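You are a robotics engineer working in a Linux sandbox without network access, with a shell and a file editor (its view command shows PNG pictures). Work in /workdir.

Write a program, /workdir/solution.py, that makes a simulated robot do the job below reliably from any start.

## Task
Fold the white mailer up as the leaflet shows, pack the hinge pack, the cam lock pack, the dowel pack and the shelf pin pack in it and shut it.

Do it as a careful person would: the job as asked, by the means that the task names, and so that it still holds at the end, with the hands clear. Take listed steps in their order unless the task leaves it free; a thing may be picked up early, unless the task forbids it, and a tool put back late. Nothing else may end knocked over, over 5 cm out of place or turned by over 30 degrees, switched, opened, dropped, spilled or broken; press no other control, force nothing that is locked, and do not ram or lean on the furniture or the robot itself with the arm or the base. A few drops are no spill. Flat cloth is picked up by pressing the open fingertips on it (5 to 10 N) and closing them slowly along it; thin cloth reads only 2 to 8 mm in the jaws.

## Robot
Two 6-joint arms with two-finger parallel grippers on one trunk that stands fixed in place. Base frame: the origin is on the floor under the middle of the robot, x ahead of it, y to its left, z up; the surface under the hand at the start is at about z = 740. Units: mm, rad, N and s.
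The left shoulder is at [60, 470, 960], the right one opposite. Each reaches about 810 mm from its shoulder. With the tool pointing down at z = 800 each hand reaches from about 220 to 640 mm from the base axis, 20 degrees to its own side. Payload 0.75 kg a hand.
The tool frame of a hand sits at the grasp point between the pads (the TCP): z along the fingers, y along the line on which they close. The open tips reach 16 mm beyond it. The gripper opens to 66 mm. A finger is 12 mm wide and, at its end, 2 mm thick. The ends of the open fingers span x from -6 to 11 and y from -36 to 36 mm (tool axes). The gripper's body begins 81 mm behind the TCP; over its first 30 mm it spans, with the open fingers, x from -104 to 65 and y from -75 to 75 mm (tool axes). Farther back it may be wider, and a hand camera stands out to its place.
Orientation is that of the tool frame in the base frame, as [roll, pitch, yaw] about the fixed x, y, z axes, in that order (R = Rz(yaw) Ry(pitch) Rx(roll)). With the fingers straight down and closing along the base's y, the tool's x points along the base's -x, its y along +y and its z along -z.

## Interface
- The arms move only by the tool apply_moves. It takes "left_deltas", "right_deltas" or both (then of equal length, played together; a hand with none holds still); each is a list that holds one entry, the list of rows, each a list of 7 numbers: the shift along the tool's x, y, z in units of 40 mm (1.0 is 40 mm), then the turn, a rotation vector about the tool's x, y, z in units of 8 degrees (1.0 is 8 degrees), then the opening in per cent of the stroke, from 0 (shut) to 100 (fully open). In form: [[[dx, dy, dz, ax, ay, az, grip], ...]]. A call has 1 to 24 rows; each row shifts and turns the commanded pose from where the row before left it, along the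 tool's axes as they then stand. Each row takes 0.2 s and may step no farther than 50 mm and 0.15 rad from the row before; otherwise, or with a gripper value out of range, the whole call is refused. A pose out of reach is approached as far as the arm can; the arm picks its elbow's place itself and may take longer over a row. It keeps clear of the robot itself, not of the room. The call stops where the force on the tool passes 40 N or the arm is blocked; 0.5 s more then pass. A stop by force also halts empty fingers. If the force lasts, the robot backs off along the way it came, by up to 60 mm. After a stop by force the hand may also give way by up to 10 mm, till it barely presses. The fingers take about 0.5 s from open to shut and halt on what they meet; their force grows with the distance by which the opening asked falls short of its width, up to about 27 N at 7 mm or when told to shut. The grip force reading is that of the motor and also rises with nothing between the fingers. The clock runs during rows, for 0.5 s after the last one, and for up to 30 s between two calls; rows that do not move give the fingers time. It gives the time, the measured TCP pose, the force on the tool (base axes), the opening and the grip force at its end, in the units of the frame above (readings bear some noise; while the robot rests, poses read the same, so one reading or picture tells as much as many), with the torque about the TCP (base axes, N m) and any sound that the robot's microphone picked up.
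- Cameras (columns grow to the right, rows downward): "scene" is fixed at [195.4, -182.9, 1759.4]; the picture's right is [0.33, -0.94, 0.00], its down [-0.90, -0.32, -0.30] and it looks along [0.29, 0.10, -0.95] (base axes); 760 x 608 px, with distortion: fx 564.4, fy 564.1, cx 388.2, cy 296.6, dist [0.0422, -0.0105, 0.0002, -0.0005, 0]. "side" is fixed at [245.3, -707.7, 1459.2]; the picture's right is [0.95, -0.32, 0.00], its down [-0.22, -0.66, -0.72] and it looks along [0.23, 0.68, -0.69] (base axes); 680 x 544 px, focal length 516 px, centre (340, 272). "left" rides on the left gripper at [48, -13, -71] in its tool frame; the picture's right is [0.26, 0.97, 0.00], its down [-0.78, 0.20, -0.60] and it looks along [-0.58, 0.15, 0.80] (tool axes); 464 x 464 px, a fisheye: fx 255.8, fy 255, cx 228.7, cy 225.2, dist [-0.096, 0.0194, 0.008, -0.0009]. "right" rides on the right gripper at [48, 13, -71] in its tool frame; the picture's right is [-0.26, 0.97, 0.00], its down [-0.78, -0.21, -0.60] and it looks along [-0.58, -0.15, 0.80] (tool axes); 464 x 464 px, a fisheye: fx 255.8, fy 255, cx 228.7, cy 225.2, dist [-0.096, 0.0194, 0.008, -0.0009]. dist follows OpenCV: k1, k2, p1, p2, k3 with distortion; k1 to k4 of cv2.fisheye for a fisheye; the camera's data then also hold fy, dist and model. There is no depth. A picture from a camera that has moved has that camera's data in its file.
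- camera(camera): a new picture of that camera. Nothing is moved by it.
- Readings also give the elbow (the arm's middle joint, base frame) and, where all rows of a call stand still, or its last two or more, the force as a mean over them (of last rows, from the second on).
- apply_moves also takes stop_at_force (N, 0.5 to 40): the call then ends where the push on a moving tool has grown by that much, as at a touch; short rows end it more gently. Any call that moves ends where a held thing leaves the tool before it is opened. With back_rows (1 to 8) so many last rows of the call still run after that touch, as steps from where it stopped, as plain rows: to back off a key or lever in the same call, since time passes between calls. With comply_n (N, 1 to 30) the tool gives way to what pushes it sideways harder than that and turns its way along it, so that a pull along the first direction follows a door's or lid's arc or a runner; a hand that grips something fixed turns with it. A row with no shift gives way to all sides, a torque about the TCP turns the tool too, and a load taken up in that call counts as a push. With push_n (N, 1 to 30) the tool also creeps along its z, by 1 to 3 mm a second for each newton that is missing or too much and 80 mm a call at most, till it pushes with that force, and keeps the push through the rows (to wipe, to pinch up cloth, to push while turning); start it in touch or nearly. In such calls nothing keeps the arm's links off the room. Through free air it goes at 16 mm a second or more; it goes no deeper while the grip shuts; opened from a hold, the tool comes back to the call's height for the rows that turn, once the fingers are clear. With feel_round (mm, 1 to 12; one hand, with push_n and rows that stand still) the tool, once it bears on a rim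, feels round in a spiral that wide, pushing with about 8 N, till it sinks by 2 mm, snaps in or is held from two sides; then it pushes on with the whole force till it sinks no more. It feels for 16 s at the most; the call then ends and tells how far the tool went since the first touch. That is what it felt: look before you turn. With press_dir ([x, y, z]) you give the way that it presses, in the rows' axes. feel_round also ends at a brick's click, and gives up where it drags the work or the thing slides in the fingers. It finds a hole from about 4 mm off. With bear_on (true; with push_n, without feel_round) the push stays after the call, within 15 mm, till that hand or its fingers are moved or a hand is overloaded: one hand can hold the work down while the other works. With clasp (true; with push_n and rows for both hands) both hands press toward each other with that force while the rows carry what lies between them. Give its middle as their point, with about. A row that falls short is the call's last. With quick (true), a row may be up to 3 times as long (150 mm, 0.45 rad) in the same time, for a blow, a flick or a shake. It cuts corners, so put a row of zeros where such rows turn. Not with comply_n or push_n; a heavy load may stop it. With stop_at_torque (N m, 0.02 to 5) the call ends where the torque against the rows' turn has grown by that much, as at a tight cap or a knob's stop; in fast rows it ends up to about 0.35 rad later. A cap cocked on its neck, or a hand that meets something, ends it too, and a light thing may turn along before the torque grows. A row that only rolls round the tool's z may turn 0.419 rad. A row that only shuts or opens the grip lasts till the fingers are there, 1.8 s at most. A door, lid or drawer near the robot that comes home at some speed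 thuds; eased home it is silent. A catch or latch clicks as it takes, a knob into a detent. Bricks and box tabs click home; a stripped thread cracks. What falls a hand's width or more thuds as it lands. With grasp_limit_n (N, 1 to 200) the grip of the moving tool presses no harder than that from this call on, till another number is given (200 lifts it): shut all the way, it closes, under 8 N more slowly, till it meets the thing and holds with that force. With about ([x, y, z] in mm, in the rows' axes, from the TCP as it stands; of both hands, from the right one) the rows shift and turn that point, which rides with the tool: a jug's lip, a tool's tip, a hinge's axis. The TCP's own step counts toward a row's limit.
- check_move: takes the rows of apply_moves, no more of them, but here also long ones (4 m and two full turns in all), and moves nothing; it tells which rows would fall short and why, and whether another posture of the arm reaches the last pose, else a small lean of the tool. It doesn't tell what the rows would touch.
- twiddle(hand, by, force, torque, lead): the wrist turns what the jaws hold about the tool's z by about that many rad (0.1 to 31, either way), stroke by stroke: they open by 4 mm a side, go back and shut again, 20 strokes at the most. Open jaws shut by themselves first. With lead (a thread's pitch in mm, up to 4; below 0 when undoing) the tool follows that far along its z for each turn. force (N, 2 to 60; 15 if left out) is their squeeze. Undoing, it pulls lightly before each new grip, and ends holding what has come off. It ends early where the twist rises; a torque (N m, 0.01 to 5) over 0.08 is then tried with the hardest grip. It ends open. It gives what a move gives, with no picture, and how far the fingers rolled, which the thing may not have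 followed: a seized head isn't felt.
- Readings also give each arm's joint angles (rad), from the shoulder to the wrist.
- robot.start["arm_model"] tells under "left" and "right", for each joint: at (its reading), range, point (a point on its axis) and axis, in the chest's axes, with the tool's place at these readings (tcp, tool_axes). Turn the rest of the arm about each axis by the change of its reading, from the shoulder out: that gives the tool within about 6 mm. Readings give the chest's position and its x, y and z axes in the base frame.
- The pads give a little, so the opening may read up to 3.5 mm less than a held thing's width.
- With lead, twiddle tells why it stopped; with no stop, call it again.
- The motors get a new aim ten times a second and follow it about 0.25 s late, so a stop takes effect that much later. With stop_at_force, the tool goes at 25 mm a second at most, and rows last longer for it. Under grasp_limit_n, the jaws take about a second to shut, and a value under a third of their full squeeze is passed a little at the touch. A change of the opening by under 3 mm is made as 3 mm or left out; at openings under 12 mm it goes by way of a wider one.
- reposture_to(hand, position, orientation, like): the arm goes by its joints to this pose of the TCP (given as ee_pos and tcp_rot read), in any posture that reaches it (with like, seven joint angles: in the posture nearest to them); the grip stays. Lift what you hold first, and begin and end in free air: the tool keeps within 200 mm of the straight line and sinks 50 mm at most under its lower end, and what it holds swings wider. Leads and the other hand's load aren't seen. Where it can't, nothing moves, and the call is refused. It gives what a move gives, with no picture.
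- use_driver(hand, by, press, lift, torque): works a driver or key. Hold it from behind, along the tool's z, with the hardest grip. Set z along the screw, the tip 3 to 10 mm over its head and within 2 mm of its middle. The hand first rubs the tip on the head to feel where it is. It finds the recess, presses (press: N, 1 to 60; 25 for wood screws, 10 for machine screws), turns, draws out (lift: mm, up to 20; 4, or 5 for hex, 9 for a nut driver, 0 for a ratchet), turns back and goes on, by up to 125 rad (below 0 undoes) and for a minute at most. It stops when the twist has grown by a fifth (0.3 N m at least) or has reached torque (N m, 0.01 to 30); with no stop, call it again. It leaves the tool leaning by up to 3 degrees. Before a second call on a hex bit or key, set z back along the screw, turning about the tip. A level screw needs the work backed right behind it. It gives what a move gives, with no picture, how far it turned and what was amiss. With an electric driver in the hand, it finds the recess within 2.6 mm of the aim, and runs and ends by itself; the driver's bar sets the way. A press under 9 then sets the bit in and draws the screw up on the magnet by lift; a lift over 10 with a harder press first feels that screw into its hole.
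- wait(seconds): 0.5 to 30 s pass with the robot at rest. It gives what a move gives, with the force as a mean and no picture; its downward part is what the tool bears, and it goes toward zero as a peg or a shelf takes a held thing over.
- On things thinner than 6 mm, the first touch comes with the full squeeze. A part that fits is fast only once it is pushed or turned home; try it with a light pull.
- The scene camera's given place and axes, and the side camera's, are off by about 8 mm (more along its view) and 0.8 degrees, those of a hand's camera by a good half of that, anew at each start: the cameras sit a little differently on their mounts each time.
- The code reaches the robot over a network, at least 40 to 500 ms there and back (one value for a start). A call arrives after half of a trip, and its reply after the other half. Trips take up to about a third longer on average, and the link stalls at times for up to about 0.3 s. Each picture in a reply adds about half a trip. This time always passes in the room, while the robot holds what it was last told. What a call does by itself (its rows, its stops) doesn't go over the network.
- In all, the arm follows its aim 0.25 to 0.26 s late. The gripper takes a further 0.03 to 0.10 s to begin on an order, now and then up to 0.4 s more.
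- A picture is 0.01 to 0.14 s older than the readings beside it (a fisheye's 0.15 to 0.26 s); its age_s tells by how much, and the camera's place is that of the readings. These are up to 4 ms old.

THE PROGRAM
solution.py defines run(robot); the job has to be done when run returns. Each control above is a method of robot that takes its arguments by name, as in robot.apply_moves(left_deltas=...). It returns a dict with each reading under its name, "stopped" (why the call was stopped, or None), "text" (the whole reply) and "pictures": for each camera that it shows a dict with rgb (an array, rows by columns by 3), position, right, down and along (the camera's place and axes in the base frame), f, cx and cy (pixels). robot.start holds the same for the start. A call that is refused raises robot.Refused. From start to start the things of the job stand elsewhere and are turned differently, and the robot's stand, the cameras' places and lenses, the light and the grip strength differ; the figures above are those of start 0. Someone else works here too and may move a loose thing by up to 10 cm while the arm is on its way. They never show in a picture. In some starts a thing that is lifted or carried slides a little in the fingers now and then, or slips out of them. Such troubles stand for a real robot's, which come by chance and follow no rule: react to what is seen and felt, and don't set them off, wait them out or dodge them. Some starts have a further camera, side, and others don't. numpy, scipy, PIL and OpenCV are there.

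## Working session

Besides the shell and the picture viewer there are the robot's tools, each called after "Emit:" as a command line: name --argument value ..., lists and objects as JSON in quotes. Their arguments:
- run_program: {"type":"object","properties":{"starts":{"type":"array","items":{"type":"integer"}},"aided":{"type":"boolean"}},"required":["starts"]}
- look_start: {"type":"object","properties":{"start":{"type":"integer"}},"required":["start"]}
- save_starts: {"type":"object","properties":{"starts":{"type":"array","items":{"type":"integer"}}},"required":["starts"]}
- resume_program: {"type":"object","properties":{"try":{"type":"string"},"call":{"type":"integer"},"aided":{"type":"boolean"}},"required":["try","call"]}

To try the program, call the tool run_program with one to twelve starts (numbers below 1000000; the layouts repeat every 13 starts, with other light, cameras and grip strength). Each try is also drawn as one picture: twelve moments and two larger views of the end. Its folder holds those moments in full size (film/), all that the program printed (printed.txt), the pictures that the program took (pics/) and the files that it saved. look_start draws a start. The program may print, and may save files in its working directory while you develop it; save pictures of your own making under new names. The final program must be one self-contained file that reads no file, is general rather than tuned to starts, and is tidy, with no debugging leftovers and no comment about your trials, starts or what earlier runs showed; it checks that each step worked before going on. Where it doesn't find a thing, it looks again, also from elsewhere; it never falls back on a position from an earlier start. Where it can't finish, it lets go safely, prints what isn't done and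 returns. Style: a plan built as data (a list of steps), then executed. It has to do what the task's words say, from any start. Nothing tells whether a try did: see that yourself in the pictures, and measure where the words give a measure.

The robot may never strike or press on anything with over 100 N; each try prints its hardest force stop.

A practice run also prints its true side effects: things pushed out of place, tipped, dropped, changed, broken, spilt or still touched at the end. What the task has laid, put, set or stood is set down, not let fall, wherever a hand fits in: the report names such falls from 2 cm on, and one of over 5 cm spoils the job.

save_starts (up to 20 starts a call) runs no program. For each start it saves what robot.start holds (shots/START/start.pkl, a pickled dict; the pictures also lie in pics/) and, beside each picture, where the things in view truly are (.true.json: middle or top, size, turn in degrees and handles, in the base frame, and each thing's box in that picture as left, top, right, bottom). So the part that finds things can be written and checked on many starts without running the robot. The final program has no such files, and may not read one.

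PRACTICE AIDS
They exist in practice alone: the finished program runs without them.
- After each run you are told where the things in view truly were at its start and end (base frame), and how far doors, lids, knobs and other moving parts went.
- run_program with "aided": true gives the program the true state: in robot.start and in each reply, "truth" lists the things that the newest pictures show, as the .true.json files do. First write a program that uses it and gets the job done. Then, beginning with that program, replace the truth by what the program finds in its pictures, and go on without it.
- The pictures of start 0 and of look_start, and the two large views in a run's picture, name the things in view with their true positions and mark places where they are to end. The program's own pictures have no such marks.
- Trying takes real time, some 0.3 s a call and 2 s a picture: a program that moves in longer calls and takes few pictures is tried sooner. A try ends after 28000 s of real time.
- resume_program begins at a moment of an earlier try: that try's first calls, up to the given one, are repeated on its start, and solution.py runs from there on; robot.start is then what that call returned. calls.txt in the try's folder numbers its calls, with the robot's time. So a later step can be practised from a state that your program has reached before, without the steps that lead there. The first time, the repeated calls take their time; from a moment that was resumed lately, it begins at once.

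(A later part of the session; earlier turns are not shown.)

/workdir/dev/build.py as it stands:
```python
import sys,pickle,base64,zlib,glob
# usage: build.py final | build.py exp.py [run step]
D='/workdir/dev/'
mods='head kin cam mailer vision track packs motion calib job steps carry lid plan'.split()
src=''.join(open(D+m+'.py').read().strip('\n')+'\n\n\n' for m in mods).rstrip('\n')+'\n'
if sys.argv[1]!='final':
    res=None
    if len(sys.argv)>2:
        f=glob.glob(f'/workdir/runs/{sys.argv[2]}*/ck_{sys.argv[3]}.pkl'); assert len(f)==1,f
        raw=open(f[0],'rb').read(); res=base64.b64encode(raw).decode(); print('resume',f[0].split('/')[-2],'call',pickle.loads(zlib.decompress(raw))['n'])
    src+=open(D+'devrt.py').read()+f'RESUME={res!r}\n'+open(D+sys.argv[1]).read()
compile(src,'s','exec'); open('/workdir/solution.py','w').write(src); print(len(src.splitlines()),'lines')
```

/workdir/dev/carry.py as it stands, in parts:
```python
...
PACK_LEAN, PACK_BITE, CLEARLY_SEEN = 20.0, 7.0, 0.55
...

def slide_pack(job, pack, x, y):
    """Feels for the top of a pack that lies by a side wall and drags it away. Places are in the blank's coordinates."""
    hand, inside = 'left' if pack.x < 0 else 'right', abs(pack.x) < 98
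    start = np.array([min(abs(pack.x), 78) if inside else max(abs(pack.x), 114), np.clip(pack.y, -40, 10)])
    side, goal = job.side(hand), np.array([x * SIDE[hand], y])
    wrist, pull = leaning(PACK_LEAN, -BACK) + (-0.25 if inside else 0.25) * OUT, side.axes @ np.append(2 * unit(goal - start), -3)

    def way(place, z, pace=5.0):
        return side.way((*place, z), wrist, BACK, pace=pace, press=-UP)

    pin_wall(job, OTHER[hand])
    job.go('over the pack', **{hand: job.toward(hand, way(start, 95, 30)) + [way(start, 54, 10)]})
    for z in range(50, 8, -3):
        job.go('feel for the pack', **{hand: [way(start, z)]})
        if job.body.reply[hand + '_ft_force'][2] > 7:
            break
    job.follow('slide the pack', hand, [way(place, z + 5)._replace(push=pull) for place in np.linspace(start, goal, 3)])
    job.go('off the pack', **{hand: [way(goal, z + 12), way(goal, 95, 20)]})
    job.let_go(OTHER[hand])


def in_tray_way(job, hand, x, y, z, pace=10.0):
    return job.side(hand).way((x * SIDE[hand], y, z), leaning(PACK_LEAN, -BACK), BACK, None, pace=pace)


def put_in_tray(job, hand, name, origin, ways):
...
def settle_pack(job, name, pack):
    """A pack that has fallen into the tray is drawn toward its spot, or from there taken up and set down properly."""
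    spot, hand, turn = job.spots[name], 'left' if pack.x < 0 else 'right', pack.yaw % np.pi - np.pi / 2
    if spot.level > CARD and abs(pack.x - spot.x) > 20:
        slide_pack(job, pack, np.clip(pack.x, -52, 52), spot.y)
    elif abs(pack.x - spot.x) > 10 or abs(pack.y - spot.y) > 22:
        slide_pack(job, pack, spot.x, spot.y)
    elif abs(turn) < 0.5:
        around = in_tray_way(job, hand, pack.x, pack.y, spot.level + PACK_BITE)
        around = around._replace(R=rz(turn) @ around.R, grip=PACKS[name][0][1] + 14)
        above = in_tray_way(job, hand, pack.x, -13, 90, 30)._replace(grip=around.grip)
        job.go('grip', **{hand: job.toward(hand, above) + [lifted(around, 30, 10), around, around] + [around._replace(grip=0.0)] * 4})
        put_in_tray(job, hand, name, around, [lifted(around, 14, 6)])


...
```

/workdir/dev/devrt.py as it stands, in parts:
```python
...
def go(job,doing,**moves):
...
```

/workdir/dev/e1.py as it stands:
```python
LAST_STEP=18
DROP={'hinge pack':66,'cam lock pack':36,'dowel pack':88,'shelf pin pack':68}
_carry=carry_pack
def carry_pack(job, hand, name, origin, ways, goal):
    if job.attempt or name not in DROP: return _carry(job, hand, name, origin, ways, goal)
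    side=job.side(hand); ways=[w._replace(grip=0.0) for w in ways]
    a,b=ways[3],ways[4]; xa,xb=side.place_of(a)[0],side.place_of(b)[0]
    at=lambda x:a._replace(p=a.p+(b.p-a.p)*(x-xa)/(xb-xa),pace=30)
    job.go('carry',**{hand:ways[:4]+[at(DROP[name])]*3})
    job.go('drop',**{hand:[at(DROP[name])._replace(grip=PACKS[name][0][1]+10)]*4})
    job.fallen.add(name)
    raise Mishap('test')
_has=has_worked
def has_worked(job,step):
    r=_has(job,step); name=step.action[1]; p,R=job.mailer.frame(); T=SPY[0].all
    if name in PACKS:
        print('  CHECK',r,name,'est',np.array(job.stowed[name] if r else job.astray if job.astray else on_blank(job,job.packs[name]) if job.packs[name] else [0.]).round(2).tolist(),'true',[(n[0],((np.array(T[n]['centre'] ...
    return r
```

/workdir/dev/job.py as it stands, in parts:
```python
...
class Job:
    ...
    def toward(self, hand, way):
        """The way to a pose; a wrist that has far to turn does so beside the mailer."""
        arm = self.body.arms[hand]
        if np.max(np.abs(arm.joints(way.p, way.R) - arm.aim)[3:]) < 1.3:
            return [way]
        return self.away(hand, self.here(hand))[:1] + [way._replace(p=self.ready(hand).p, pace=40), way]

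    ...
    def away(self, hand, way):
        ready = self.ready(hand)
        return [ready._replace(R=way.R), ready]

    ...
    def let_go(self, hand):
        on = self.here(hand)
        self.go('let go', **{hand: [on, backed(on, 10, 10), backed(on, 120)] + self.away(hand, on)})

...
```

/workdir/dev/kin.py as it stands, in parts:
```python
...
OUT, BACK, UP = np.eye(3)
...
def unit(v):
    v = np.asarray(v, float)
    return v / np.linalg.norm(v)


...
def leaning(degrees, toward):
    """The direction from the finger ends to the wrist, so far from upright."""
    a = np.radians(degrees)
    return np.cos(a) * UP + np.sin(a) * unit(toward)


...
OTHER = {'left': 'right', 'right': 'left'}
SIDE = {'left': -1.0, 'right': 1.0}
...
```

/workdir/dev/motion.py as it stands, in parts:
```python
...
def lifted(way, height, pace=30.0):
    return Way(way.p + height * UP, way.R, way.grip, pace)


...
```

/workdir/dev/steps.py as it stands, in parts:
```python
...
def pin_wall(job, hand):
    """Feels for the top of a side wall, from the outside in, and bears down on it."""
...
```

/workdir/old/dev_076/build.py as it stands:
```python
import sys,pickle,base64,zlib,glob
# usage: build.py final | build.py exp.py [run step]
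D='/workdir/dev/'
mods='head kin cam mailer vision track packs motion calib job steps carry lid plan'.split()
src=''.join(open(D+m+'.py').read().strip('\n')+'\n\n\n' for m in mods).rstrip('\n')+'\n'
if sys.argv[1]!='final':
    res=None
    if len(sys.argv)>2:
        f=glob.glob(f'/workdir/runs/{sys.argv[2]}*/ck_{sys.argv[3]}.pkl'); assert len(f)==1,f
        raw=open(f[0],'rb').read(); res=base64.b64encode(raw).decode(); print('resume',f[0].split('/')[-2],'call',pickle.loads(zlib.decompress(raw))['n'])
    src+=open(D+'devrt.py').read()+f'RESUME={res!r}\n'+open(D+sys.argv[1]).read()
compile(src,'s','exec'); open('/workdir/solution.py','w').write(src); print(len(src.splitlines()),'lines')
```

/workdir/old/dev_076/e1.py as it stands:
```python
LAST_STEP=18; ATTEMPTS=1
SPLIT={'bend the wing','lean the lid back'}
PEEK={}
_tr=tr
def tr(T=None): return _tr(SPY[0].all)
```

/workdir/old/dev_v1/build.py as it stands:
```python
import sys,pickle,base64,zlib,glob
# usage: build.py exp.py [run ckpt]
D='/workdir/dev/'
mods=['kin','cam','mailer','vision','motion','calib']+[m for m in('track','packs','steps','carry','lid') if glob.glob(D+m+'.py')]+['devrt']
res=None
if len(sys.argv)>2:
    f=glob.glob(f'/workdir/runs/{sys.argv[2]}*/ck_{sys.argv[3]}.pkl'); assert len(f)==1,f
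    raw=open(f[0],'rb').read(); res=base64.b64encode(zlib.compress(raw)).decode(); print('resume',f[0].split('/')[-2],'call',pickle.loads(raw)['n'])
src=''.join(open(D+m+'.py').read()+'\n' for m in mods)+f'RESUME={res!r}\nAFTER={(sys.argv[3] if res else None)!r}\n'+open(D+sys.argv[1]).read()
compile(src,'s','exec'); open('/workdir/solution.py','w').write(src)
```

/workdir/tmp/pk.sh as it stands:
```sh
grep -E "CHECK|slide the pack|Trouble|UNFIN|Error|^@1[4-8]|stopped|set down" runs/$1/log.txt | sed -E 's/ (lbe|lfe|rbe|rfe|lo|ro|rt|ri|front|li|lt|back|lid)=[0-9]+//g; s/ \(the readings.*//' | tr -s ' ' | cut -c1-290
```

Emit:
resume_program --try "073_start40" --call 249 --aided true

```text
start 40: the program ran to its end; ended at 1766 s after 524 calls; force stops 0; side effects: sp pack hinge was dropped, not set down; sp pack cam was dropped, not set down; sp pack dowel was dropped, not set down; sp pack shelf was dropped, not set down; hinge pack was let fall 7 cm into its place; cam lock pack was let fall 5 cm into its place; picture: runs/080_start40/film.png
truly, at the start (base frame, mm): white mailer middle [302.0, 1.0, 741.0], turned -111.0 degrees; hinge pack middle [290.0, 371.0, 751.0], turned -83.0 degrees; white mailer inside top [306.0, 0.0, 743.0], turned -111.0 degrees; cam lock pack middle [456.0, 302.0, 749.0], turned 85.0 degrees; dowel pack middle [433.0, -359.0, 749.0], turned 56.0 degrees; shelf pin pack middle [510.0, -232.0, 748.0], turned -66.0 degrees; white mailer left inner wall middle [372.0, 181.0, 741.0], turned to 0.0 degrees (shut 90.0, open 0.0); white mailer left wall top middle [361.0, 151.0, 741.0], turned to 0.0 degrees (shut 90.0, open 0.0); white mailer left outer wall middle [349.0, 120.0, 741.0], turned to -0.0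 degrees (shut 90.0, open 0.0); white mailer left front ear middle [267.0, 144.0, 741.0], turned to -0.0 degrees (shut 90.0, open 0.0); white mailer left back ear middle [425.0, 82.0, 741.0], turned to 0.0 degrees (shut 90.0, open 0.0); white mailer right back ear middle [337.0, -141.0, 741.0], turned to 0.0 degrees (shut 90.0, open 0.0); white mailer right outer wall middle [256.0, -118.0, 741.0], turned to -0.0 degrees (shut 90.0, open 0.0); white mailer back wall middle [382.0, -30.0, 741.0], turned to -0.0 degrees (shut 90.0, open 0.0); white mailer right lid wing middle [422.0, -162.0, 741.0], turned to 0.0 degrees (shut 90.0, open 0.0); white mailer right wall top middle [244.0, -149.0, 741.0], turned to 0.0 degrees (shut 90.0, open 0.0)
truly, at the end (base frame, mm): white mailer middle [378.0, -3.0, 741.0], turned -85.0 degrees; hinge pack middle [381.0, 23.0, 754.0], turned -174.0 degrees; white mailer inside top [382.0, -3.0, 743.0], turned -85.0 degrees; cam lock pack middle [377.0, 25.0, 774.0], turned -174.0 degrees; dowel pack middle [378.0, -36.0, 752.0], turned -174.0 degrees; shelf pin pack middle [366.0, -75.0, 751.0], turned -176.0 degrees; white mailer left lid wing middle [420.0, 110.0, 856.0], turned to 0.0 degrees (shut 90.0, open 0.0); white mailer right lid wing middle [440.0, -107.0, 856.0], turned to 0.4 degrees (shut 90.0, open 0.0); white mailer left wall top middle [369.0, 92.0, 801.0], turned to 89.8 degrees (shut 90.0, open 0.0); white mailer right wall top middle [387.0, -98.0, 801.0], turned to 89.9 degrees (shut 90.0, open 0.0); white mailer tuck flap middle [423.0, 1.0, 936.0], turned to -1.5 degrees (shut 90.0, open 0.0); white mailer left outer wall middle [369.0, 95.0, 771.0], turned to 89.5 degrees (shut 90.0, open 0.0); white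 mailer right outer wall middle [387.0, -101.0, 771.0], turned to 89.5 degrees (shut 90.0, open 0.0); white mailer left inner wall middle [370.0, 88.0, 772.0], turned to 89.5 degrees (shut 90.0, open 0.0); white mailer right inner wall middle [387.0, -94.0, 772.0], turned to 89.4 degrees (shut 90.0, open 0.0); white mailer right back ear middle [419.0, -95.0, 770.0], turned to 89.5 degrees (shut 90.0, open 0.0)
truly, parts that move: white mailer left inner wall turns from 90 (shut) to 0 (open) degrees: 0 at the start, 0 to 89.8 on the way, 89.5 at the end; white mailer left wall top turns from 90 (shut) to 0 (open) degrees: 0 at the start, 0 to 89.8 on the way, 89.8 at the end; white mailer left outer wall turns from 90 (shut) to 0 (open) degrees: -0 at the start, -0 to 89.8 on the way, 89.5 at the end; white mailer left front ear turns from 90 (shut) to 0 (open) degrees: -0 at the start, -0 to 89.5 on the way, 89.5 at the end; white mailer left back ear turns from 90 (shut) to 0 (open) degrees: 0 at the start, 0 to 89.5 on the way, 89.5 at the end; white mailer right back ear turns from 90 (shut) to 0 (open) degrees: 0 at the start, 0 to 89.5 on the way, 89.5 at the end; white mailer right outer wall turns from 90 (shut) to 0 (open) degrees: -0 at the start, -0 to 89.7 on the way, 89.5 at the end; white mailer back wall turns from 90 (shut) to 0 (open) degrees: -0 at the start, -0 to 89.5 on the way, 89.1 at the end
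UNFINISHED at 13 pack the shelf pin pack it did not work in 4 attempts
```

```bash
cd /workdir; sh tmp/pk.sh 080_start40
```

```text
Trouble while trying to pack the hinge pack: test.
 CHECK False hinge pack est [-66.01, -14.18, 1.54, 2.8, 0.63] true [('h', [-67.0, -13.0, 13.0], 180.0, 0)]
307 slide the pack | l [-66 -15 26] e[ 0 -1 -1] F[4 3 2] o0 M[368 1 741] -90 t0
308 slide the pack | l [-46 -9 26] e[ 2 -3 -1] F[-8 -4 2] o0 M[368 1 741] -90 t0
309 slide the pack | l [-30 0 26] e[ 1 -3 -1] F[-7 -4 2] o0 M[368 1 741] -90 t0
 CHECK False hinge pack est [-64.91, -13.81, 1.59, 2.8, 0.6] true [('h', [-65.0, -11.0, 13.0], -178.0, 0)]
352 slide the pack | l [-66 -14 26] e[-1 -0 -1] F[3 3 4] o0 M[373 -2 741] -88 t0
353 slide the pack | l [-45 -8 26] e[ 3 -3 -1] F[-7 -3 1] o0 M[373 -2 741] -88 t0
354 slide the pack | l [-30 2 28] e[ 0 -1 0] F[-7 -4 2] o0 M[373 -2 741] -88 t0
 CHECK False hinge pack est [-64.76, -14.11, 1.57, 2.8, 0.58] true [('h', [-65.0, -11.0, 13.0], -176.0, 0)]
399 slide the pack | l [-66 -14 26] e[-2 0 5] F[1 1 6] o0 M[377 -3 741] -87 t0
400 slide the pack | l [-47 -6 26] e[ 1 -1 5] F[-10 -6 11] o0 M[377 -3 741] -87 t0
401 slide the pack | l [-30 4 26] e[1 1 5] F[-11 -5 12] o0 M[377 -3 741] -87 t0
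 CHECK True hinge pack est [-27.63, 6.58, 1.57, 2.8, 0.58] true [('h', [-28.0, 7.0, 13.0], -176.0, 0)]
Trouble while trying to pack the cam lock pack: test.
 CHECK False cam lock pack est [-39.08, -12.1, 1.62, 24.8, 0.62] true [('h', [-28.0, 7.0, 13.0], -176.0, 0), ('c', [-40.0, -10.0, 33.0], -176.0, 0)]
457 slide the pack | l [-39 -11 44] e[0 1 2] F[-3 -2 4] o0 M[376 -3 741] -87 t0
458 slide the pack | l [-33 -6 44] e[ 1 -1 2] F[-8 -5 6] o0 M[376 -3 741] -87 t0
459 slide the pack | l [-26 2 44] e[ 1 -1 2] F[-10 -5 6] o0 M[376 -3 741] -87 t0
 CHECK False cam lock pack est [-24.5, 2.03, 1.57, 24.8, 0.74] true [('h', [-28.0, 8.0, 13.0], -176.0, 0), ('c', [-27.0, 5.0, 33.0], -176.0, 0)]
482 set down | l [-28 2 34] e[-0 -1 2] F[ 0 -2 7] o39 M[377 -3 741] -87 t0
 CHECK True cam lock pack est [-26.81, 2.12, 1.56, 24.8, 0.61] true [('h', [-28.0, 8.0, 13.0], -176.0, 0), ('c', [-29.0, 5.0, 33.0], -177.0, 0)]
Trouble while trying to pack the dowel pack: test.
 CHECK False dowel pack est [50.41, -16.99, 1.57, 2.8, 0.92] true [('h', [-28.0, 8.0, 13.0], -176.0, 0), ('c', [-29.0, 5.0, 33.0], -177.0, 0), ('d', [50.0, -13.0, 11.0], -177.0, 180)]
543 slide the pack | r [ 51 -15 26] e[1 2 2] F[-2 1 3] o0 M[376 -3 741] -87 t0
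544 slide the pack | r [41 -9 22] e[-1 -2 -2] F[ 7 -5 2] o0 M[376 -3 741] -87 t0
545 slide the pack | r [33 2 23] e[-1 -1 -1] F[ 7 -4 1] o0 M[376 -3 741] -87 t0
 CHECK False dowel pack est [47.62, -13.78, 1.57, 2.8, 0.84] true [('h', [-27.0, 8.0, 13.0], -175.0, 0), ('c', [-28.0, 4.0, 33.0], -176.0, 0), ('d', [47.0, -10.0, 11.0], -176.0, 180)]
586 slide the pack | r [ 48 -11 22] e[0 3 4] F[-5 4 4] o0 M[377 -3 741] -86 t0
587 slide the pack | r [40 -7 22] e[-1 -2 4] F[ 8 -6 9] o0 M[377 -3 741] -86 t0
588 slide the pack | r [31 -0 21] e[-3 -3 3] F[ 9 -7 11] o0 M[377 -3 741] -86 t0
 CHECK True dowel pack est [32.27, -2.37, 1.58, 2.8, 0.9] true [('h', [-27.0, 8.0, 13.0], -174.0, 0), ('c', [-29.0, 5.0, 33.0], -174.0, 0), ('d', [31.0, 1.0, 11.0], -174.0, 180)]
Trouble while trying to pack the shelf pin pack: test.
 CHECK False shelf pin pack est [69.17, -17.23, 1.56, 2.8, 0.72] true [('h', [-27.0, 9.0, 13.0], -174.0, 0), ('c', [-29.0, 5.0, 33.0], -174.0, 0), ('d', [31.0, 1.0, 11.0], -174.0, 180), ('s', [70.0, -15.0, 10.0], -176.0, 0)]
655 slide the pack | r [ 70 -15 26] e[0 2 2] F[0 2 3] o0 M[379 -4 741] -85 t0
656 slide the pack | r [59 -9 22] e[-2 -1 -2] F[ 4 -4 2] o0 M[379 -4 741] -85 t0
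657 slide the pack | r [52 1 23] e[ 0 -2 -1] F[ 5 -3 1] o0 M[379 -4 741] -85 t0
 CHECK False shelf pin pack est [70.23, -17.2, 1.58, 2.8, 0.72] true [('h', [-27.0, 9.0, 13.0], -174.0, 0), ('c', [-29.0, 5.0, 33.0], -174.0, 0), ('d', [31.0, 0.0, 11.0], -174.0, 180), ('s', [70.0, -15.0, 10.0], -175.0, 0)]
701 slide the pack | r [ 70 -16 26] e[0 1 2] F[-2 3 5] o0 M[379 -4 741] -85 t0
702 slide the pack | r [60 -9 23] e[-1 -2 -1] F[ 5 -4 1] o0 M[379 -4 741] -85 t0
703 slide the pack | r [51 2 23] e[-1 -1 -1] F[ 5 -4 2] o0 M[379 -4 741] -85 t0
 CHECK False shelf pin pack est [70.39, -17.75, 1.58, 2.8, 0.72] true [('h', [-27.0, 8.0, 13.0], -174.0, 0), ('c', [-29.0, 5.0, 33.0], -174.0, 0), ('d', [31.0, 1.0, 11.0], -174.0, 180), ('s', [70.0, -15.0, 10.0], -175.0, 0)]
747 slide the pack | r [ 69 -17 27] e[-1 1 3] F[-1 3 3] o0 M[378 -3 741] -85 t0
748 slide the pack | r [ 61 -11 22] e[-0 -3 -2] F[ 6 -4 2] o0 M[378 -3 741] -85 t0
749 slide the pack | r [52 3 23] e[ 0 0 -1] F[ 5 -4 2] o0 M[378 -3 741] -85 t0
 CHECK False shelf pin pack est [69.45, -18.46, 1.58, 2.8, 0.72] true [('h', [-27.0, 9.0, 13.0], -174.0, 0), ('c', [-29.0, 5.0, 33.0], -174.0, 0), ('d', [32.0, 1.0, 11.0], -174.0, 180), ('s', [70.0, -15.0, 10.0], -176.0, 0)]
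UNFINISHED at 13 pack the shelf pin pack it did not work in 4 attempts
```

```bash
cd /workdir; grep -E "feel for the pack" runs/080_start40/log.txt | sed -E 's/ o0.*//; s/feel for the pack \| . \[[^]]* ([0-9]+)\] e\[[^]]* (-?[0-9]+)\] F\[[^]]* (-?[0-9]+)\]/\1,\2,\3/' | tr -s ' ' | awk '{ if ($1!=p+1) printf "\n"; printf "%s  ", $2; p=$1}'
```

```text
54,2,2  49,0,2  46,-0,1  44,0,2  40,0,2  37,-0,3  34,0,1  31,0,2  28,-0,2  26,1,3  27,4,8  
53,1,2  50,1,2  47,1,2  44,1,1  39,-1,1  38,1,2  35,1,2  31,0,2  29,1,1  27,2,3  26,4,8  
56,4,2  53,4,2  49,3,2  46,3,2  43,3,2  39,2,2  37,3,2  34,3,2  31,3,1  27,2,2  27,4,4  26,6,7  26,10,12  
54,2,2  51,2,1  48,2,2  44,1,2  44,4,6  44,7,8  
53,1,2  50,1,1  46,-0,2  43,0,1  40,-0,2  37,0,1  34,-0,2  32,1,3  30,2,2  27,2,5  28,5,5  26,6,7  
54,2,1  51,1,1  49,3,2  45,2,1  43,2,1  39,2,2  36,2,2  34,3,2  30,2,1  28,2,1  24,2,2  24,5,6  24,7,7  22,9,9  
53,1,2  49,0,2  46,0,2  44,1,2  40,-0,2  38,1,1  35,1,3  33,1,1  29,1,2  28,3,4  28,5,5  27,8,8  
55,3,3  52,3,1  49,3,2  45,2,2  42,1,1  39,2,1  35,1,2  34,3,1  29,1,2  29,3,2  28,6,6  27,8,8  
54,2,2  52,2,2  48,2,2  45,2,2  42,2,2  39,2,2  36,1,3  34,3,2  31,2,2  30,5,2  28,6,5  28,9,7  
```

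```bash
cd /workdir; python3 - <<'E'
s=open('dev/carry.py').read()
old=s[s.index('def slide_pack'):s.index('def in_tray_way')]
new='''def slide_pack(job, pack, x, y):
    """Feels for the top of a pack that lies by a side wall and drags it away. Places are in the blank's coordinates."""
    hand, inside = 'left' if pack.x < 0 else 'right', abs(pack.x) < 98
    start = np.array([min(abs(pack.x), 78) if inside else max(abs(pack.x), 114), np.clip(pack.y, -25, 6)])
    side, goal = job.side(hand), np.array([x * SIDE[hand], y])

    def way(place, z, pace=5.0):
        wrist = leaning(np.interp(place[1], (-25, 3), (2, PACK_LEAN)), -BACK) + (-0.2 if inside else 0.2) * OUT
        return side.way((*place, z), wrist, BACK, pace=pace, press=-UP)

    pin_wall(job, OTHER[hand])
    job.go('over the pack', **{hand: job.toward(hand, way(start, 95, 30)) + [way(start, 54, 10)]})
    for z in range(50, 8, -3):
        job.go('feel for the pack', **{hand: [way(start, z)]})
        if job.body.reply[hand + '_ft_force'][2] > 7:
            break
    pull = side.axes @ np.append(4 * unit(goal - start), 0)
    job.go('slide the pack', **{hand: [way(place, z)._replace(push=pull) for place in np.linspace(start, goal, 3)] + [way(goal, z)]})
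    job.go('off the pack', **{hand: [way(goal, z + 14), way(goal - (0, 12), 95, 20)]})
    job.let_go(OTHER[hand])


'''
s=s.replace(old,new)
s=s.replace("    elif abs(pack.x - spot.x) > 10 or abs(pack.y - spot.y) > 22:","    elif abs(pack.x - spot.x) > 10 or abs(pack.y - spot.y) > 6 + spot.level:")
s=s.replace("put_in_tray(job, hand, name, around, [lifted(around, 14, 6)])","put_in_tray(job, hand, name, around, [lifted(around, 14, 6), in_tray_way(job, hand, spot.x, -6, 68)])")
open('dev/carry.py','w').write(s)
E
python3 dev/build.py e1.py 073_start40 9
```

```text
resume 073_start40 call 249
2060 lines
```

Emit:
resume_program --try "073_start40" --call 249 --aided true

```text
start 40: the program ran to its end; ended at 1896 s after 518 calls; force stops 0; side effects: sp pack hinge was dropped, not set down; sp pack dowel was dropped, not set down; sp pack shelf was dropped, not set down; hinge pack was let fall 7 cm into its place; cam lock pack was let fall 4 cm into its place; dowel pack was let fall 7 cm into its place; picture: runs/081_start40/film.png
truly, at the start (base frame, mm): white mailer middle [302.0, 1.0, 741.0], turned -111.0 degrees; hinge pack middle [290.0, 371.0, 751.0], turned -83.0 degrees; white mailer inside top [306.0, 0.0, 743.0], turned -111.0 degrees; cam lock pack middle [456.0, 302.0, 749.0], turned 85.0 degrees; dowel pack middle [433.0, -359.0, 749.0], turned 56.0 degrees; shelf pin pack middle [510.0, -232.0, 748.0], turned -66.0 degrees; white mailer left inner wall middle [372.0, 181.0, 741.0], turned to 0.0 degrees (shut 90.0, open 0.0); white mailer left wall top middle [361.0, 151.0, 741.0], turned to 0.0 degrees (shut 90.0, open 0.0); white mailer left outer wall middle [349.0, 120.0, 741.0], turned to -0.0 degrees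 (shut 90.0, open 0.0); white mailer left front ear middle [267.0, 144.0, 741.0], turned to -0.0 degrees (shut 90.0, open 0.0); white mailer left back ear middle [425.0, 82.0, 741.0], turned to 0.0 degrees (shut 90.0, open 0.0); white mailer right back ear middle [337.0, -141.0, 741.0], turned to 0.0 degrees (shut 90.0, open 0.0); white mailer right outer wall middle [256.0, -118.0, 741.0], turned to -0.0 degrees (shut 90.0, open 0.0); white mailer back wall middle [382.0, -30.0, 741.0], turned to -0.0 degrees (shut 90.0, open 0.0); white mailer right lid wing middle [422.0, -162.0, 741.0], turned to 0.0 degrees (shut 90.0, open 0.0); white mailer right wall top middle [244.0, -149.0, 741.0], turned to 0.0 degrees (shut 90.0, open 0.0)
truly, at the end (base frame, mm): white mailer middle [376.0, 4.0, 741.0], turned -87.0 degrees; hinge pack middle [365.0, 58.0, 754.0], turned -175.0 degrees; cam lock pack middle [372.0, 59.0, 774.0], turned -175.0 degrees; dowel pack middle [364.0, -1.0, 752.0], turned -170.0 degrees; shelf pin pack middle [377.0, -49.0, 751.0], turned -164.0 degrees; white mailer left wall top middle [371.0, 100.0, 801.0], turned to 89.7 degrees (shut 90.0, open 0.0); white mailer right wall top middle [381.0, -91.0, 801.0], turned to 89.8 degrees (shut 90.0, open 0.0); white mailer left outer wall middle [371.0, 103.0, 771.0], turned to 89.5 degrees (shut 90.0, open 0.0); white mailer right outer wall middle [381.0, -94.0, 771.0], turned to 89.5 degrees (shut 90.0, open 0.0); white mailer left inner wall middle [371.0, 96.0, 772.0], turned to 89.6 degrees (shut 90.0, open 0.0); white mailer right inner wall middle [381.0, -87.0, 772.0], turned to 89.5 degrees (shut 90.0, open 0.0); white mailer left lid wing middle [372.0, 89.0, 777.0], turned to 95.9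 degrees (shut 90.0, open 0.0); white mailer right lid wing middle [381.0, -81.0, 777.0], turned to 94.0 degrees (shut 90.0, open 0.0); white mailer lid middle [376.0, 4.0, 798.0], turned to 91.2 degrees (shut 90.0, open 0.0); white mailer front wall middle [319.0, 2.0, 771.0], turned to 89.2 degrees (shut 90.0, open 0.0); white mailer tuck flap middle [322.0, 2.0, 770.0], turned to 88.4 degrees (shut 90.0, open 0.0)
truly, parts that move: white mailer left inner wall turns from 90 (shut) to 0 (open) degrees: 0 at the start, 0 to 89.8 on the way, 89.6 at the end; white mailer left wall top turns from 90 (shut) to 0 (open) degrees: 0 at the start, 0 to 89.8 on the way, 89.7 at the end; white mailer left outer wall turns from 90 (shut) to 0 (open) degrees: -0 at the start, -0 to 89.7 on the way, 89.5 at the end; white mailer left front ear turns from 90 (shut) to 0 (open) degrees: -0 at the start, -0 to -0 on the way, -0 at the end; white mailer left back ear turns from 90 (shut) to 0 (open) degrees: 0 at the start, 0 to 89.5 on the way, 89.5 at the end; white mailer right back ear turns from 90 (shut) to 0 (open) degrees: 0 at the start, 0 to 89.5 on the way, 89.5 at the end; white mailer right outer wall turns from 90 (shut) to 0 (open) degrees: -0 at the start, -0 to 89.8 on the way, 89.5 at the end; white mailer back wall turns from 90 (shut) to 0 (open) degrees: -0 at the start, -0 to 91.3 on the way, 91.2 at the end
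@18 press the lid shut: call 767, 1894 s, attempts 1
```

```bash
cd /workdir; sh tmp/pk.sh 081_start40
```

```text
Trouble while trying to pack the hinge pack: test.
 CHECK False hinge pack est [-65.21, -14.6, 1.54, 2.8, 0.63] true [('h', [-66.0, -13.0, 13.0], -180.0, 0)]
307 slide the pack | l [-27 3 25] e[3 0 2] F[-5 -1 0] o0 M[368 1 741] -90 t0
 CHECK False hinge pack est [-63.45, -13.52, 1.57, 2.8, 0.6] true [('h', [-64.0, -11.0, 13.0], -179.0, 0)]
350 slide the pack | l [-28 4 23] e[3 1 1] F[-5 -2 2] o0 M[370 0 741] -90 t0
 CHECK False hinge pack est [-60.08, -10.5, 1.62, 2.8, 0.64] true [('h', [-60.0, -8.0, 13.0], -176.0, 0)]
393 slide the pack | l [-27 4 24] e[4 1 2] F[-5 -3 1] o0 M[371 -1 741] -89 t0
 CHECK True hinge pack est [-55.98, -7.96, 1.61, 2.8, 0.67] true [('h', [-56.0, -6.0, 13.0], -177.0, 0)]
Trouble while trying to pack the cam lock pack: test.
 CHECK False cam lock pack est [-37.16, -12.96, 1.56, 24.8, 0.64] true [('h', [-56.0, -6.0, 13.0], -177.0, 0), ('c', [-36.0, -10.0, 33.0], -180.0, 0)]
454 slide the pack | l [-58 11 44] e[-2 8 7] F[7 6 2] o0 M[372 -1 741] -89 t0
 CHECK False cam lock pack est [-54.79, 10.7, 1.49, 24.8, 0.64] true [('h', [-57.0, -5.0, 13.0], -177.0, 0), ('c', [-58.0, 10.0, 33.0], 180.0, 0)]
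477 set down | l [-56 4 37] e[-0 1 5] F[-3 -3 10] o39 M[372 -1 741] -89 t0
 CHECK True cam lock pack est [-53.66, 2.55, 1.59, 24.8, 0.65] true [('h', [-55.0, -4.0, 13.0], -179.0, 0), ('c', [-56.0, 2.0, 33.0], 180.0, 0)]
Trouble while trying to pack the dowel pack: test.
 CHECK False dowel pack est [49.86, -16.11, 1.58, 2.8, 0.84] true [('h', [-55.0, -4.0, 13.0], -179.0, 0), ('c', [-56.0, 2.0, 33.0], 180.0, 0), ('d', [49.0, -13.0, 11.0], 179.0, 180)]
539 slide the pack | r [33 13 22] e[-1 10 6] F[ 2 -0 2] o0 M[368 8 741] -91 t0
 CHECK False dowel pack est [47.52, -16.17, 1.58, 2.8, 0.82] true [('h', [-55.0, -5.0, 13.0], -177.0, 0), ('c', [-56.0, 1.0, 33.0], -178.0, 0), ('d', [47.0, -12.0, 11.0], -180.0, 180)]
579 slide the pack | r [30 11 22] e[-4 8 6] F[-0 0 2] o0 M[370 6 741] -90 t0
 CHECK True dowel pack est [46.98, -15.1, 1.56, 2.8, 0.85] true [('h', [-55.0, -4.0, 13.0], -175.0, 0), ('c', [-56.0, 2.0, 33.0], -176.0, 0), ('d', [46.0, -11.0, 11.0], -177.0, 180)]
Trouble while trying to pack the shelf pin pack: test.
 CHECK False shelf pin pack est [72.52, -10.31, 1.56, 2.8, 0.88] true [('h', [-55.0, -4.0, 13.0], -175.0, 0), ('c', [-56.0, 2.0, 33.0], -176.0, 0), ('d', [45.0, -11.0, 11.0], -177.0, 180), ('s', [70.0, -9.0, 28.0], -178.0, 15)]
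643 slide the pack | r [49 8 19] e[-3 5 6] F[ 4 -1 5] o0 M[374 5 741] -88 t0
 CHECK False shelf pin pack est [49.06, 1.88, 1.68, 2.8, 0.71] true [('h', [-55.0, -5.0, 13.0], -175.0, 0), ('c', [-56.0, 1.0, 33.0], -176.0, 0), ('d', [4.0, -8.0, 11.0], -170.0, 180), ('s', [33.0, -2.0, 21.0], -170.0, 47)]
Trouble while trying to pack the shelf pin pack: the shelf pin pack slipped out of the fingers.
 CHECK True shelf pin pack est [53.34, -1.11, 1.79, 2.8, 0.58] true [('h', [-55.0, -5.0, 13.0], -175.0, 0), ('c', [-56.0, 1.0, 33.0], -176.0, 0), ('d', [4.0, -8.0, 11.0], -170.0, 180), ('s', [52.0, 1.0, 10.0], -164.0, 0)]
@14 fold the left wing: call 696, 1670 s, attempts 1
@15 fold the tuck flap: call 712, 1733 s, attempts 1
@16 fold the right wing: call 729, 1800 s, attempts 1
@17 tuck the lid in: call 755, 1855 s, attempts 1
@18 press the lid shut: call 767, 1894 s, attempts 1
```

```bash
cd /workdir; python3 - <<'E'
s=open('dev/carry.py').read()
s=s.replace("pull = side.axes @ np.append(4 * unit(goal - start), 0)\n    job.go('slide the pack', **{hand: [way(place, z)._replace(push=pull) for place in np.linspace(start, goal, 3)] + [way(goal, z)]})",
"pull = side.axes @ np.append(5 * unit(goal - start), -9)\n    job.go('slide the pack', **{hand: [way(place, z)._replace(push=pull) for place in np.linspace(start, goal, 3)]})")
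s=s.replace("job.go('off the pack', **{hand: [way(goal, z + 14), way(goal - (0, 12), 95, 20)]})","job.go('off the pack', **{hand: [way(goal, z), way(goal, z + 14), way(goal - (0, 12), 95, 20)]})")
open('dev/carry.py','w').write(s)
E
sed -i "s/^LAST_STEP=.*/LAST_STEP=13; SPLIT={'slide the pack'}/" dev/e1.py
python3 dev/build.py e1.py 073_start40 9
```

```text
resume 073_start40 call 249
2060 lines
```

Emit:
resume_program --try "073_start40" --call 249 --aided true

```text
start 40: the program ran to its end; ended at 1354 s after 284 calls; force stops 0; side effects: sp pack cam was dropped, not set down; sp pack shelf was dropped, not set down; cam lock pack was let fall 5 cm into its place; shelf pin pack was let fall 7 cm into its place; picture: runs/082_start40/film.png
truly, at the start (base frame, mm): white mailer middle [302.0, 1.0, 741.0], turned -111.0 degrees; hinge pack middle [290.0, 371.0, 751.0], turned -83.0 degrees; white mailer inside top [306.0, 0.0, 743.0], turned -111.0 degrees; cam lock pack middle [456.0, 302.0, 749.0], turned 85.0 degrees; dowel pack middle [433.0, -359.0, 749.0], turned 56.0 degrees; shelf pin pack middle [510.0, -232.0, 748.0], turned -66.0 degrees; white mailer left inner wall middle [372.0, 181.0, 741.0], turned to 0.0 degrees (shut 90.0, open 0.0); white mailer left wall top middle [361.0, 151.0, 741.0], turned to 0.0 degrees (shut 90.0, open 0.0); white mailer left outer wall middle [349.0, 120.0, 741.0], turned to -0.0 degrees (shut 90.0, open 0.0); white mailer left front ear middle [267.0, 144.0, 741.0], turned to -0.0 degrees (shut 90.0, open 0.0); white mailer left back ear middle [425.0, 82.0, 741.0], turned to 0.0 degrees (shut 90.0, open 0.0); white mailer right back ear middle [337.0, -141.0, 741.0], turned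 to 0.0 degrees (shut 90.0, open 0.0); white mailer right outer wall middle [256.0, -118.0, 741.0], turned to -0.0 degrees (shut 90.0, open 0.0); white mailer back wall middle [382.0, -30.0, 741.0], turned to -0.0 degrees (shut 90.0, open 0.0); white mailer right lid wing middle [422.0, -162.0, 741.0], turned to 0.0 degrees (shut 90.0, open 0.0); white mailer right wall top middle [244.0, -149.0, 741.0], turned to 0.0 degrees (shut 90.0, open 0.0)
truly, at the end (base frame, mm): white mailer middle [370.0, 2.0, 741.0], turned -89.0 degrees; hinge pack middle [372.0, 49.0, 754.0], turned -178.0 degrees; white mailer inside top [374.0, 2.0, 743.0], turned -89.0 degrees; cam lock pack middle [375.0, 51.0, 774.0], turned 179.0 degrees; dowel pack middle [390.0, 8.0, 752.0], turned -178.0 degrees; shelf pin pack middle [375.0, -31.0, 759.0], turned -178.0 degrees; white mailer left lid wing middle [419.0, 112.0, 856.0], turned to 0.0 degrees (shut 90.0, open 0.0); white mailer right lid wing middle [425.0, -106.0, 856.0], turned to 0.5 degrees (shut 90.0, open 0.0); white mailer left wall top middle [367.0, 97.0, 801.0], turned to 89.9 degrees (shut 90.0, open 0.0); white mailer right wall top middle [372.0, -94.0, 801.0], turned to 89.6 degrees (shut 90.0, open 0.0); white mailer left outer wall middle [367.0, 100.0, 771.0], turned to 89.5 degrees (shut 90.0, open 0.0); white mailer right outer wall middle [372.0, -97.0, 771.0], turned to 89.5 degrees (shut 90.0, open 0.0); white mailer left inner wall middle [367.0, 93.0, 772.0], turned to 89.4 degrees (shut 90.0, open 0.0); white mailer right inner wall middle [372.0, -90.0, 772.0], turned to 89.7 degrees (shut 90.0, open 0.0); white mailer tuck flap middle [416.0, 3.0, 936.0], turned to -1.5 degrees (shut 90.0, open 0.0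); white mailer lid middle [422.0, 3.0, 855.0], turned to 6.0 degrees (shut 90.0, open 0.0)
truly, parts that move: white mailer left inner wall turns from 90 (shut) to 0 (open) degrees: 0 at the start, 0 to 89.7 on the way, 89.4 at the end; white mailer left wall top turns from 90 (shut) to 0 (open) degrees: 0 at the start, 0 to 89.9 on the way, 89.9 at the end; white mailer left outer wall turns from 90 (shut) to 0 (open) degrees: -0 at the start, -0 to 89.9 on the way, 89.5 at the end; white mailer left front ear turns from 90 (shut) to 0 (open) degrees: -0 at the start, -0 to -0 on the way, -0 at the end; white mailer left back ear turns from 90 (shut) to 0 (open) degrees: 0 at the start, 0 to 0 on the way, 0 at the end; white mailer right back ear turns from 90 (shut) to 0 (open) degrees: 0 at the start, 0 to 89.5 on the way, 89.5 at the end; white mailer right outer wall turns from 90 (shut) to 0 (open) degrees: -0 at the start, -0 to 89.5 on the way, 89.5 at the end; white mailer back wall turns from 90 (shut) to 0 (open) degrees: -0 at the start, -0 to 89.4 on the way, 89.4 at the end
@13 pack the shelf pin pack: call 533, 1352 s, attempts 3 h:IN(-30 4 89 l3 s0.58)T[372  49 754] c:IN(-31 8 88 l25 s0.59)T[375  51 774] d:IN(33 3 89 l3 s1.00)T[390   8 752] TILT s:IN(34 5 90 l3 s0.77)T
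```

```bash
cd /workdir; sh tmp/pk.sh 082_start40
```

```text
 [253] ['stopped in row 5 (left hand): the held thing left the tool; the commanded pose is now the measured one']
Trouble while trying to pack the hinge pack: test.
 CHECK False hinge pack est [-436.55, -70.4, 0.16, 0.0, 0.98] true []
290 set down | l [-29 2 10] e[ 1 -1 -0] F[ 2 -0 4] o44 M[369 1 741] -90 t0
 CHECK True hinge pack est [-29.63, 3.83, 1.56, 2.8, 0.58] true [('h', [-31.0, 5.0, 13.0], -180.0, 0)]
Trouble while trying to pack the cam lock pack: test.
 CHECK False cam lock pack est [-38.26, -14.51, 1.58, 24.8, 0.6] true [('h', [-30.0, 4.0, 13.0], -180.0, 0), ('c', [-39.0, -11.0, 33.0], 178.0, 0)]
336 set down | l [-30 3 35] e[-1 0 3] F[ 1 -0 8] o39 M[369 1 741] -90 t0
 CHECK True cam lock pack est [-30.99, 8.0, 1.54, 24.8, 0.59] true [('h', [-31.0, 5.0, 13.0], -180.0, 0), ('c', [-31.0, 8.0, 33.0], 180.0, 0)]
Trouble while trying to pack the dowel pack: test.
 CHECK False dowel pack est [49.67, -16.69, 1.58, 2.8, 0.91] true [('h', [-31.0, 5.0, 13.0], -180.0, 0), ('c', [-31.0, 8.0, 33.0], 180.0, 0), ('d', [49.0, -13.0, 11.0], 180.0, 180)]
398 slide the pack | r [ 50 -16 20] e[1 1 5] F[ 6 -5 17] o0 M[368 1 741] -90 t0
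399 slide the pack | r [40 -5 20] e[-2 1 5] F[ 4 -5 15] o0 M[368 1 741] -90 t0
400 slide the pack | r [32 4 21] e[-2 1 5] F[ 5 -5 17] o0 M[368 1 741] -90 t0
 CHECK False dowel pack est [31.73, 5.71, 1.6, 2.8, 0.99] true [('h', [-31.0, 4.0, 13.0], -179.0, 0), ('c', [-31.0, 7.0, 33.0], -180.0, 0), ('d', [31.0, 8.0, 11.0], -178.0, 180)]
424 set down | r [33 3 8] e[-1 -0 -2] F[ 4 -3 4] o36 M[370 1 741] -89 t0
 CHECK True dowel pack est [32.57, 3.13, 1.56, 2.8, 1.0] true [('h', [-31.0, 4.0, 13.0], -179.0, 0), ('c', [-33.0, 8.0, 33.0], 178.0, 0), ('d', [32.0, 5.0, 11.0], 180.0, 180)]
Trouble while trying to pack the shelf pin pack: test.
 CHECK False shelf pin pack est [70.05, -16.55, 1.54, 2.8, 0.63] true [('h', [-32.0, 4.0, 13.0], -179.0, 0), ('c', [-34.0, 8.0, 33.0], 178.0, 0), ('d', [31.0, 5.0, 11.0], 180.0, 180), ('s', [68.0, -15.0, 19.0], -180.0, 33)]
484 slide the pack | r [ 71 -16 27] e[1 0 3] F[ 6 -5 19] o0 M[369 1 741] -89 t0
485 slide the pack | r [62 -5 27] e[1 1 3] F[ 9 -7 16] o0 M[369 1 741] -89 t0
486 slide the pack | r [55 8 25] e[3 5 0] F[ 5 -3 11] o0 M[369 1 741] -89 t0
 CHECK False shelf pin pack est [49.86, 4.66, 1.58, 2.8, 0.7] true [('h', [-32.0, 5.0, 13.0], -178.0, 0), ('c', [-35.0, 8.0, 33.0], 179.0, 0), ('d', [9.0, 22.0, 11.0], -177.0, 180), ('s', [48.0, 6.0, 18.0], -177.0, 31)]
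524 slide the pack | r [52 6 27] e[2 1 5] F[ 6 1 20] o0 M[369 2 741] -89 t0
525 slide the pack | r [45 6 27] e[3 2 5] F[16 -4 20] o0 M[369 2 741] -89 t0
526 slide the pack | r [37 7 28] e[5 4 6] F[15 -4 19] o0 M[369 2 741] -89 t0
 CHECK True shelf pin pack est [33.75, 5.46, 1.56, 2.8, 0.77] true [('h', [-48.0, 6.0, 13.0], -178.0, 0), ('c', [-50.0, 9.0, 33.0], 179.0, 0), ('d', [-7.0, 23.0, 11.0], -178.0, 180), ('s', [32.0, 7.0, 18.0], -178.0, 30)]
```

```bash
cd /workdir; ls; ls dev; wc -l dev/*.py; cat dev/build.py
```

```text
dev
old
pics
runs
shots
solution.py
start0
tmp
base.py
build.py
calib.py
cam.py
carry.py
devrt.py
dry.py
e1.py
head.py
job.py
kin.py
lid.py
mailer.py
motion.py
packs.py
plan.py
pr.py
show.py
steps.py
track.py
view.py
vision.py
whole.py
    21 dev/base.py
    12 dev/build.py
   112 dev/calib.py
    60 dev/cam.py
   250 dev/carry.py
   112 dev/devrt.py
   103 dev/dry.py
    18 dev/e1.py
    24 dev/head.py
   147 dev/job.py
   127 dev/kin.py
    97 dev/lid.py
    92 dev/mailer.py
   182 dev/motion.py
    64 dev/packs.py
   122 dev/plan.py
    19 dev/pr.py
    11 dev/show.py
   337 dev/steps.py
   187 dev/track.py
    11 dev/view.py
   115 dev/vision.py
     1 dev/whole.py
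  2224 total
import sys,pickle,base64,zlib,glob
# usage: build.py final | build.py exp.py [run step]
D='/workdir/dev/'
mods='head kin cam mailer vision track packs motion calib job steps carry lid plan'.split()
src=''.join(open(D+m+'.py').read().strip('\n')+'\n\n\n' for m in mods).rstrip('\n')+'\n'
if sys.argv[1]!='final':
    res=None
    if len(sys.argv)>2:
        f=glob.glob(f'/workdir/runs/{sys.argv[2]}*/ck_{sys.argv[3]}.pkl'); assert len(f)==1,f
        raw=open(f[0],'rb').read(); res=base64.b64encode(raw).decode(); print('resume',f[0].split('/')[-2],'call',pickle.loads(zlib.decompress(raw))['n'])
    src+=open(D+'devrt.py').read()+f'RESUME={res!r}\n'+open(D+sys.argv[1]).read()
compile(src,'s','exec'); open('/workdir/solution.py','w').write(src); print(len(src.splitlines()),'lines')
```

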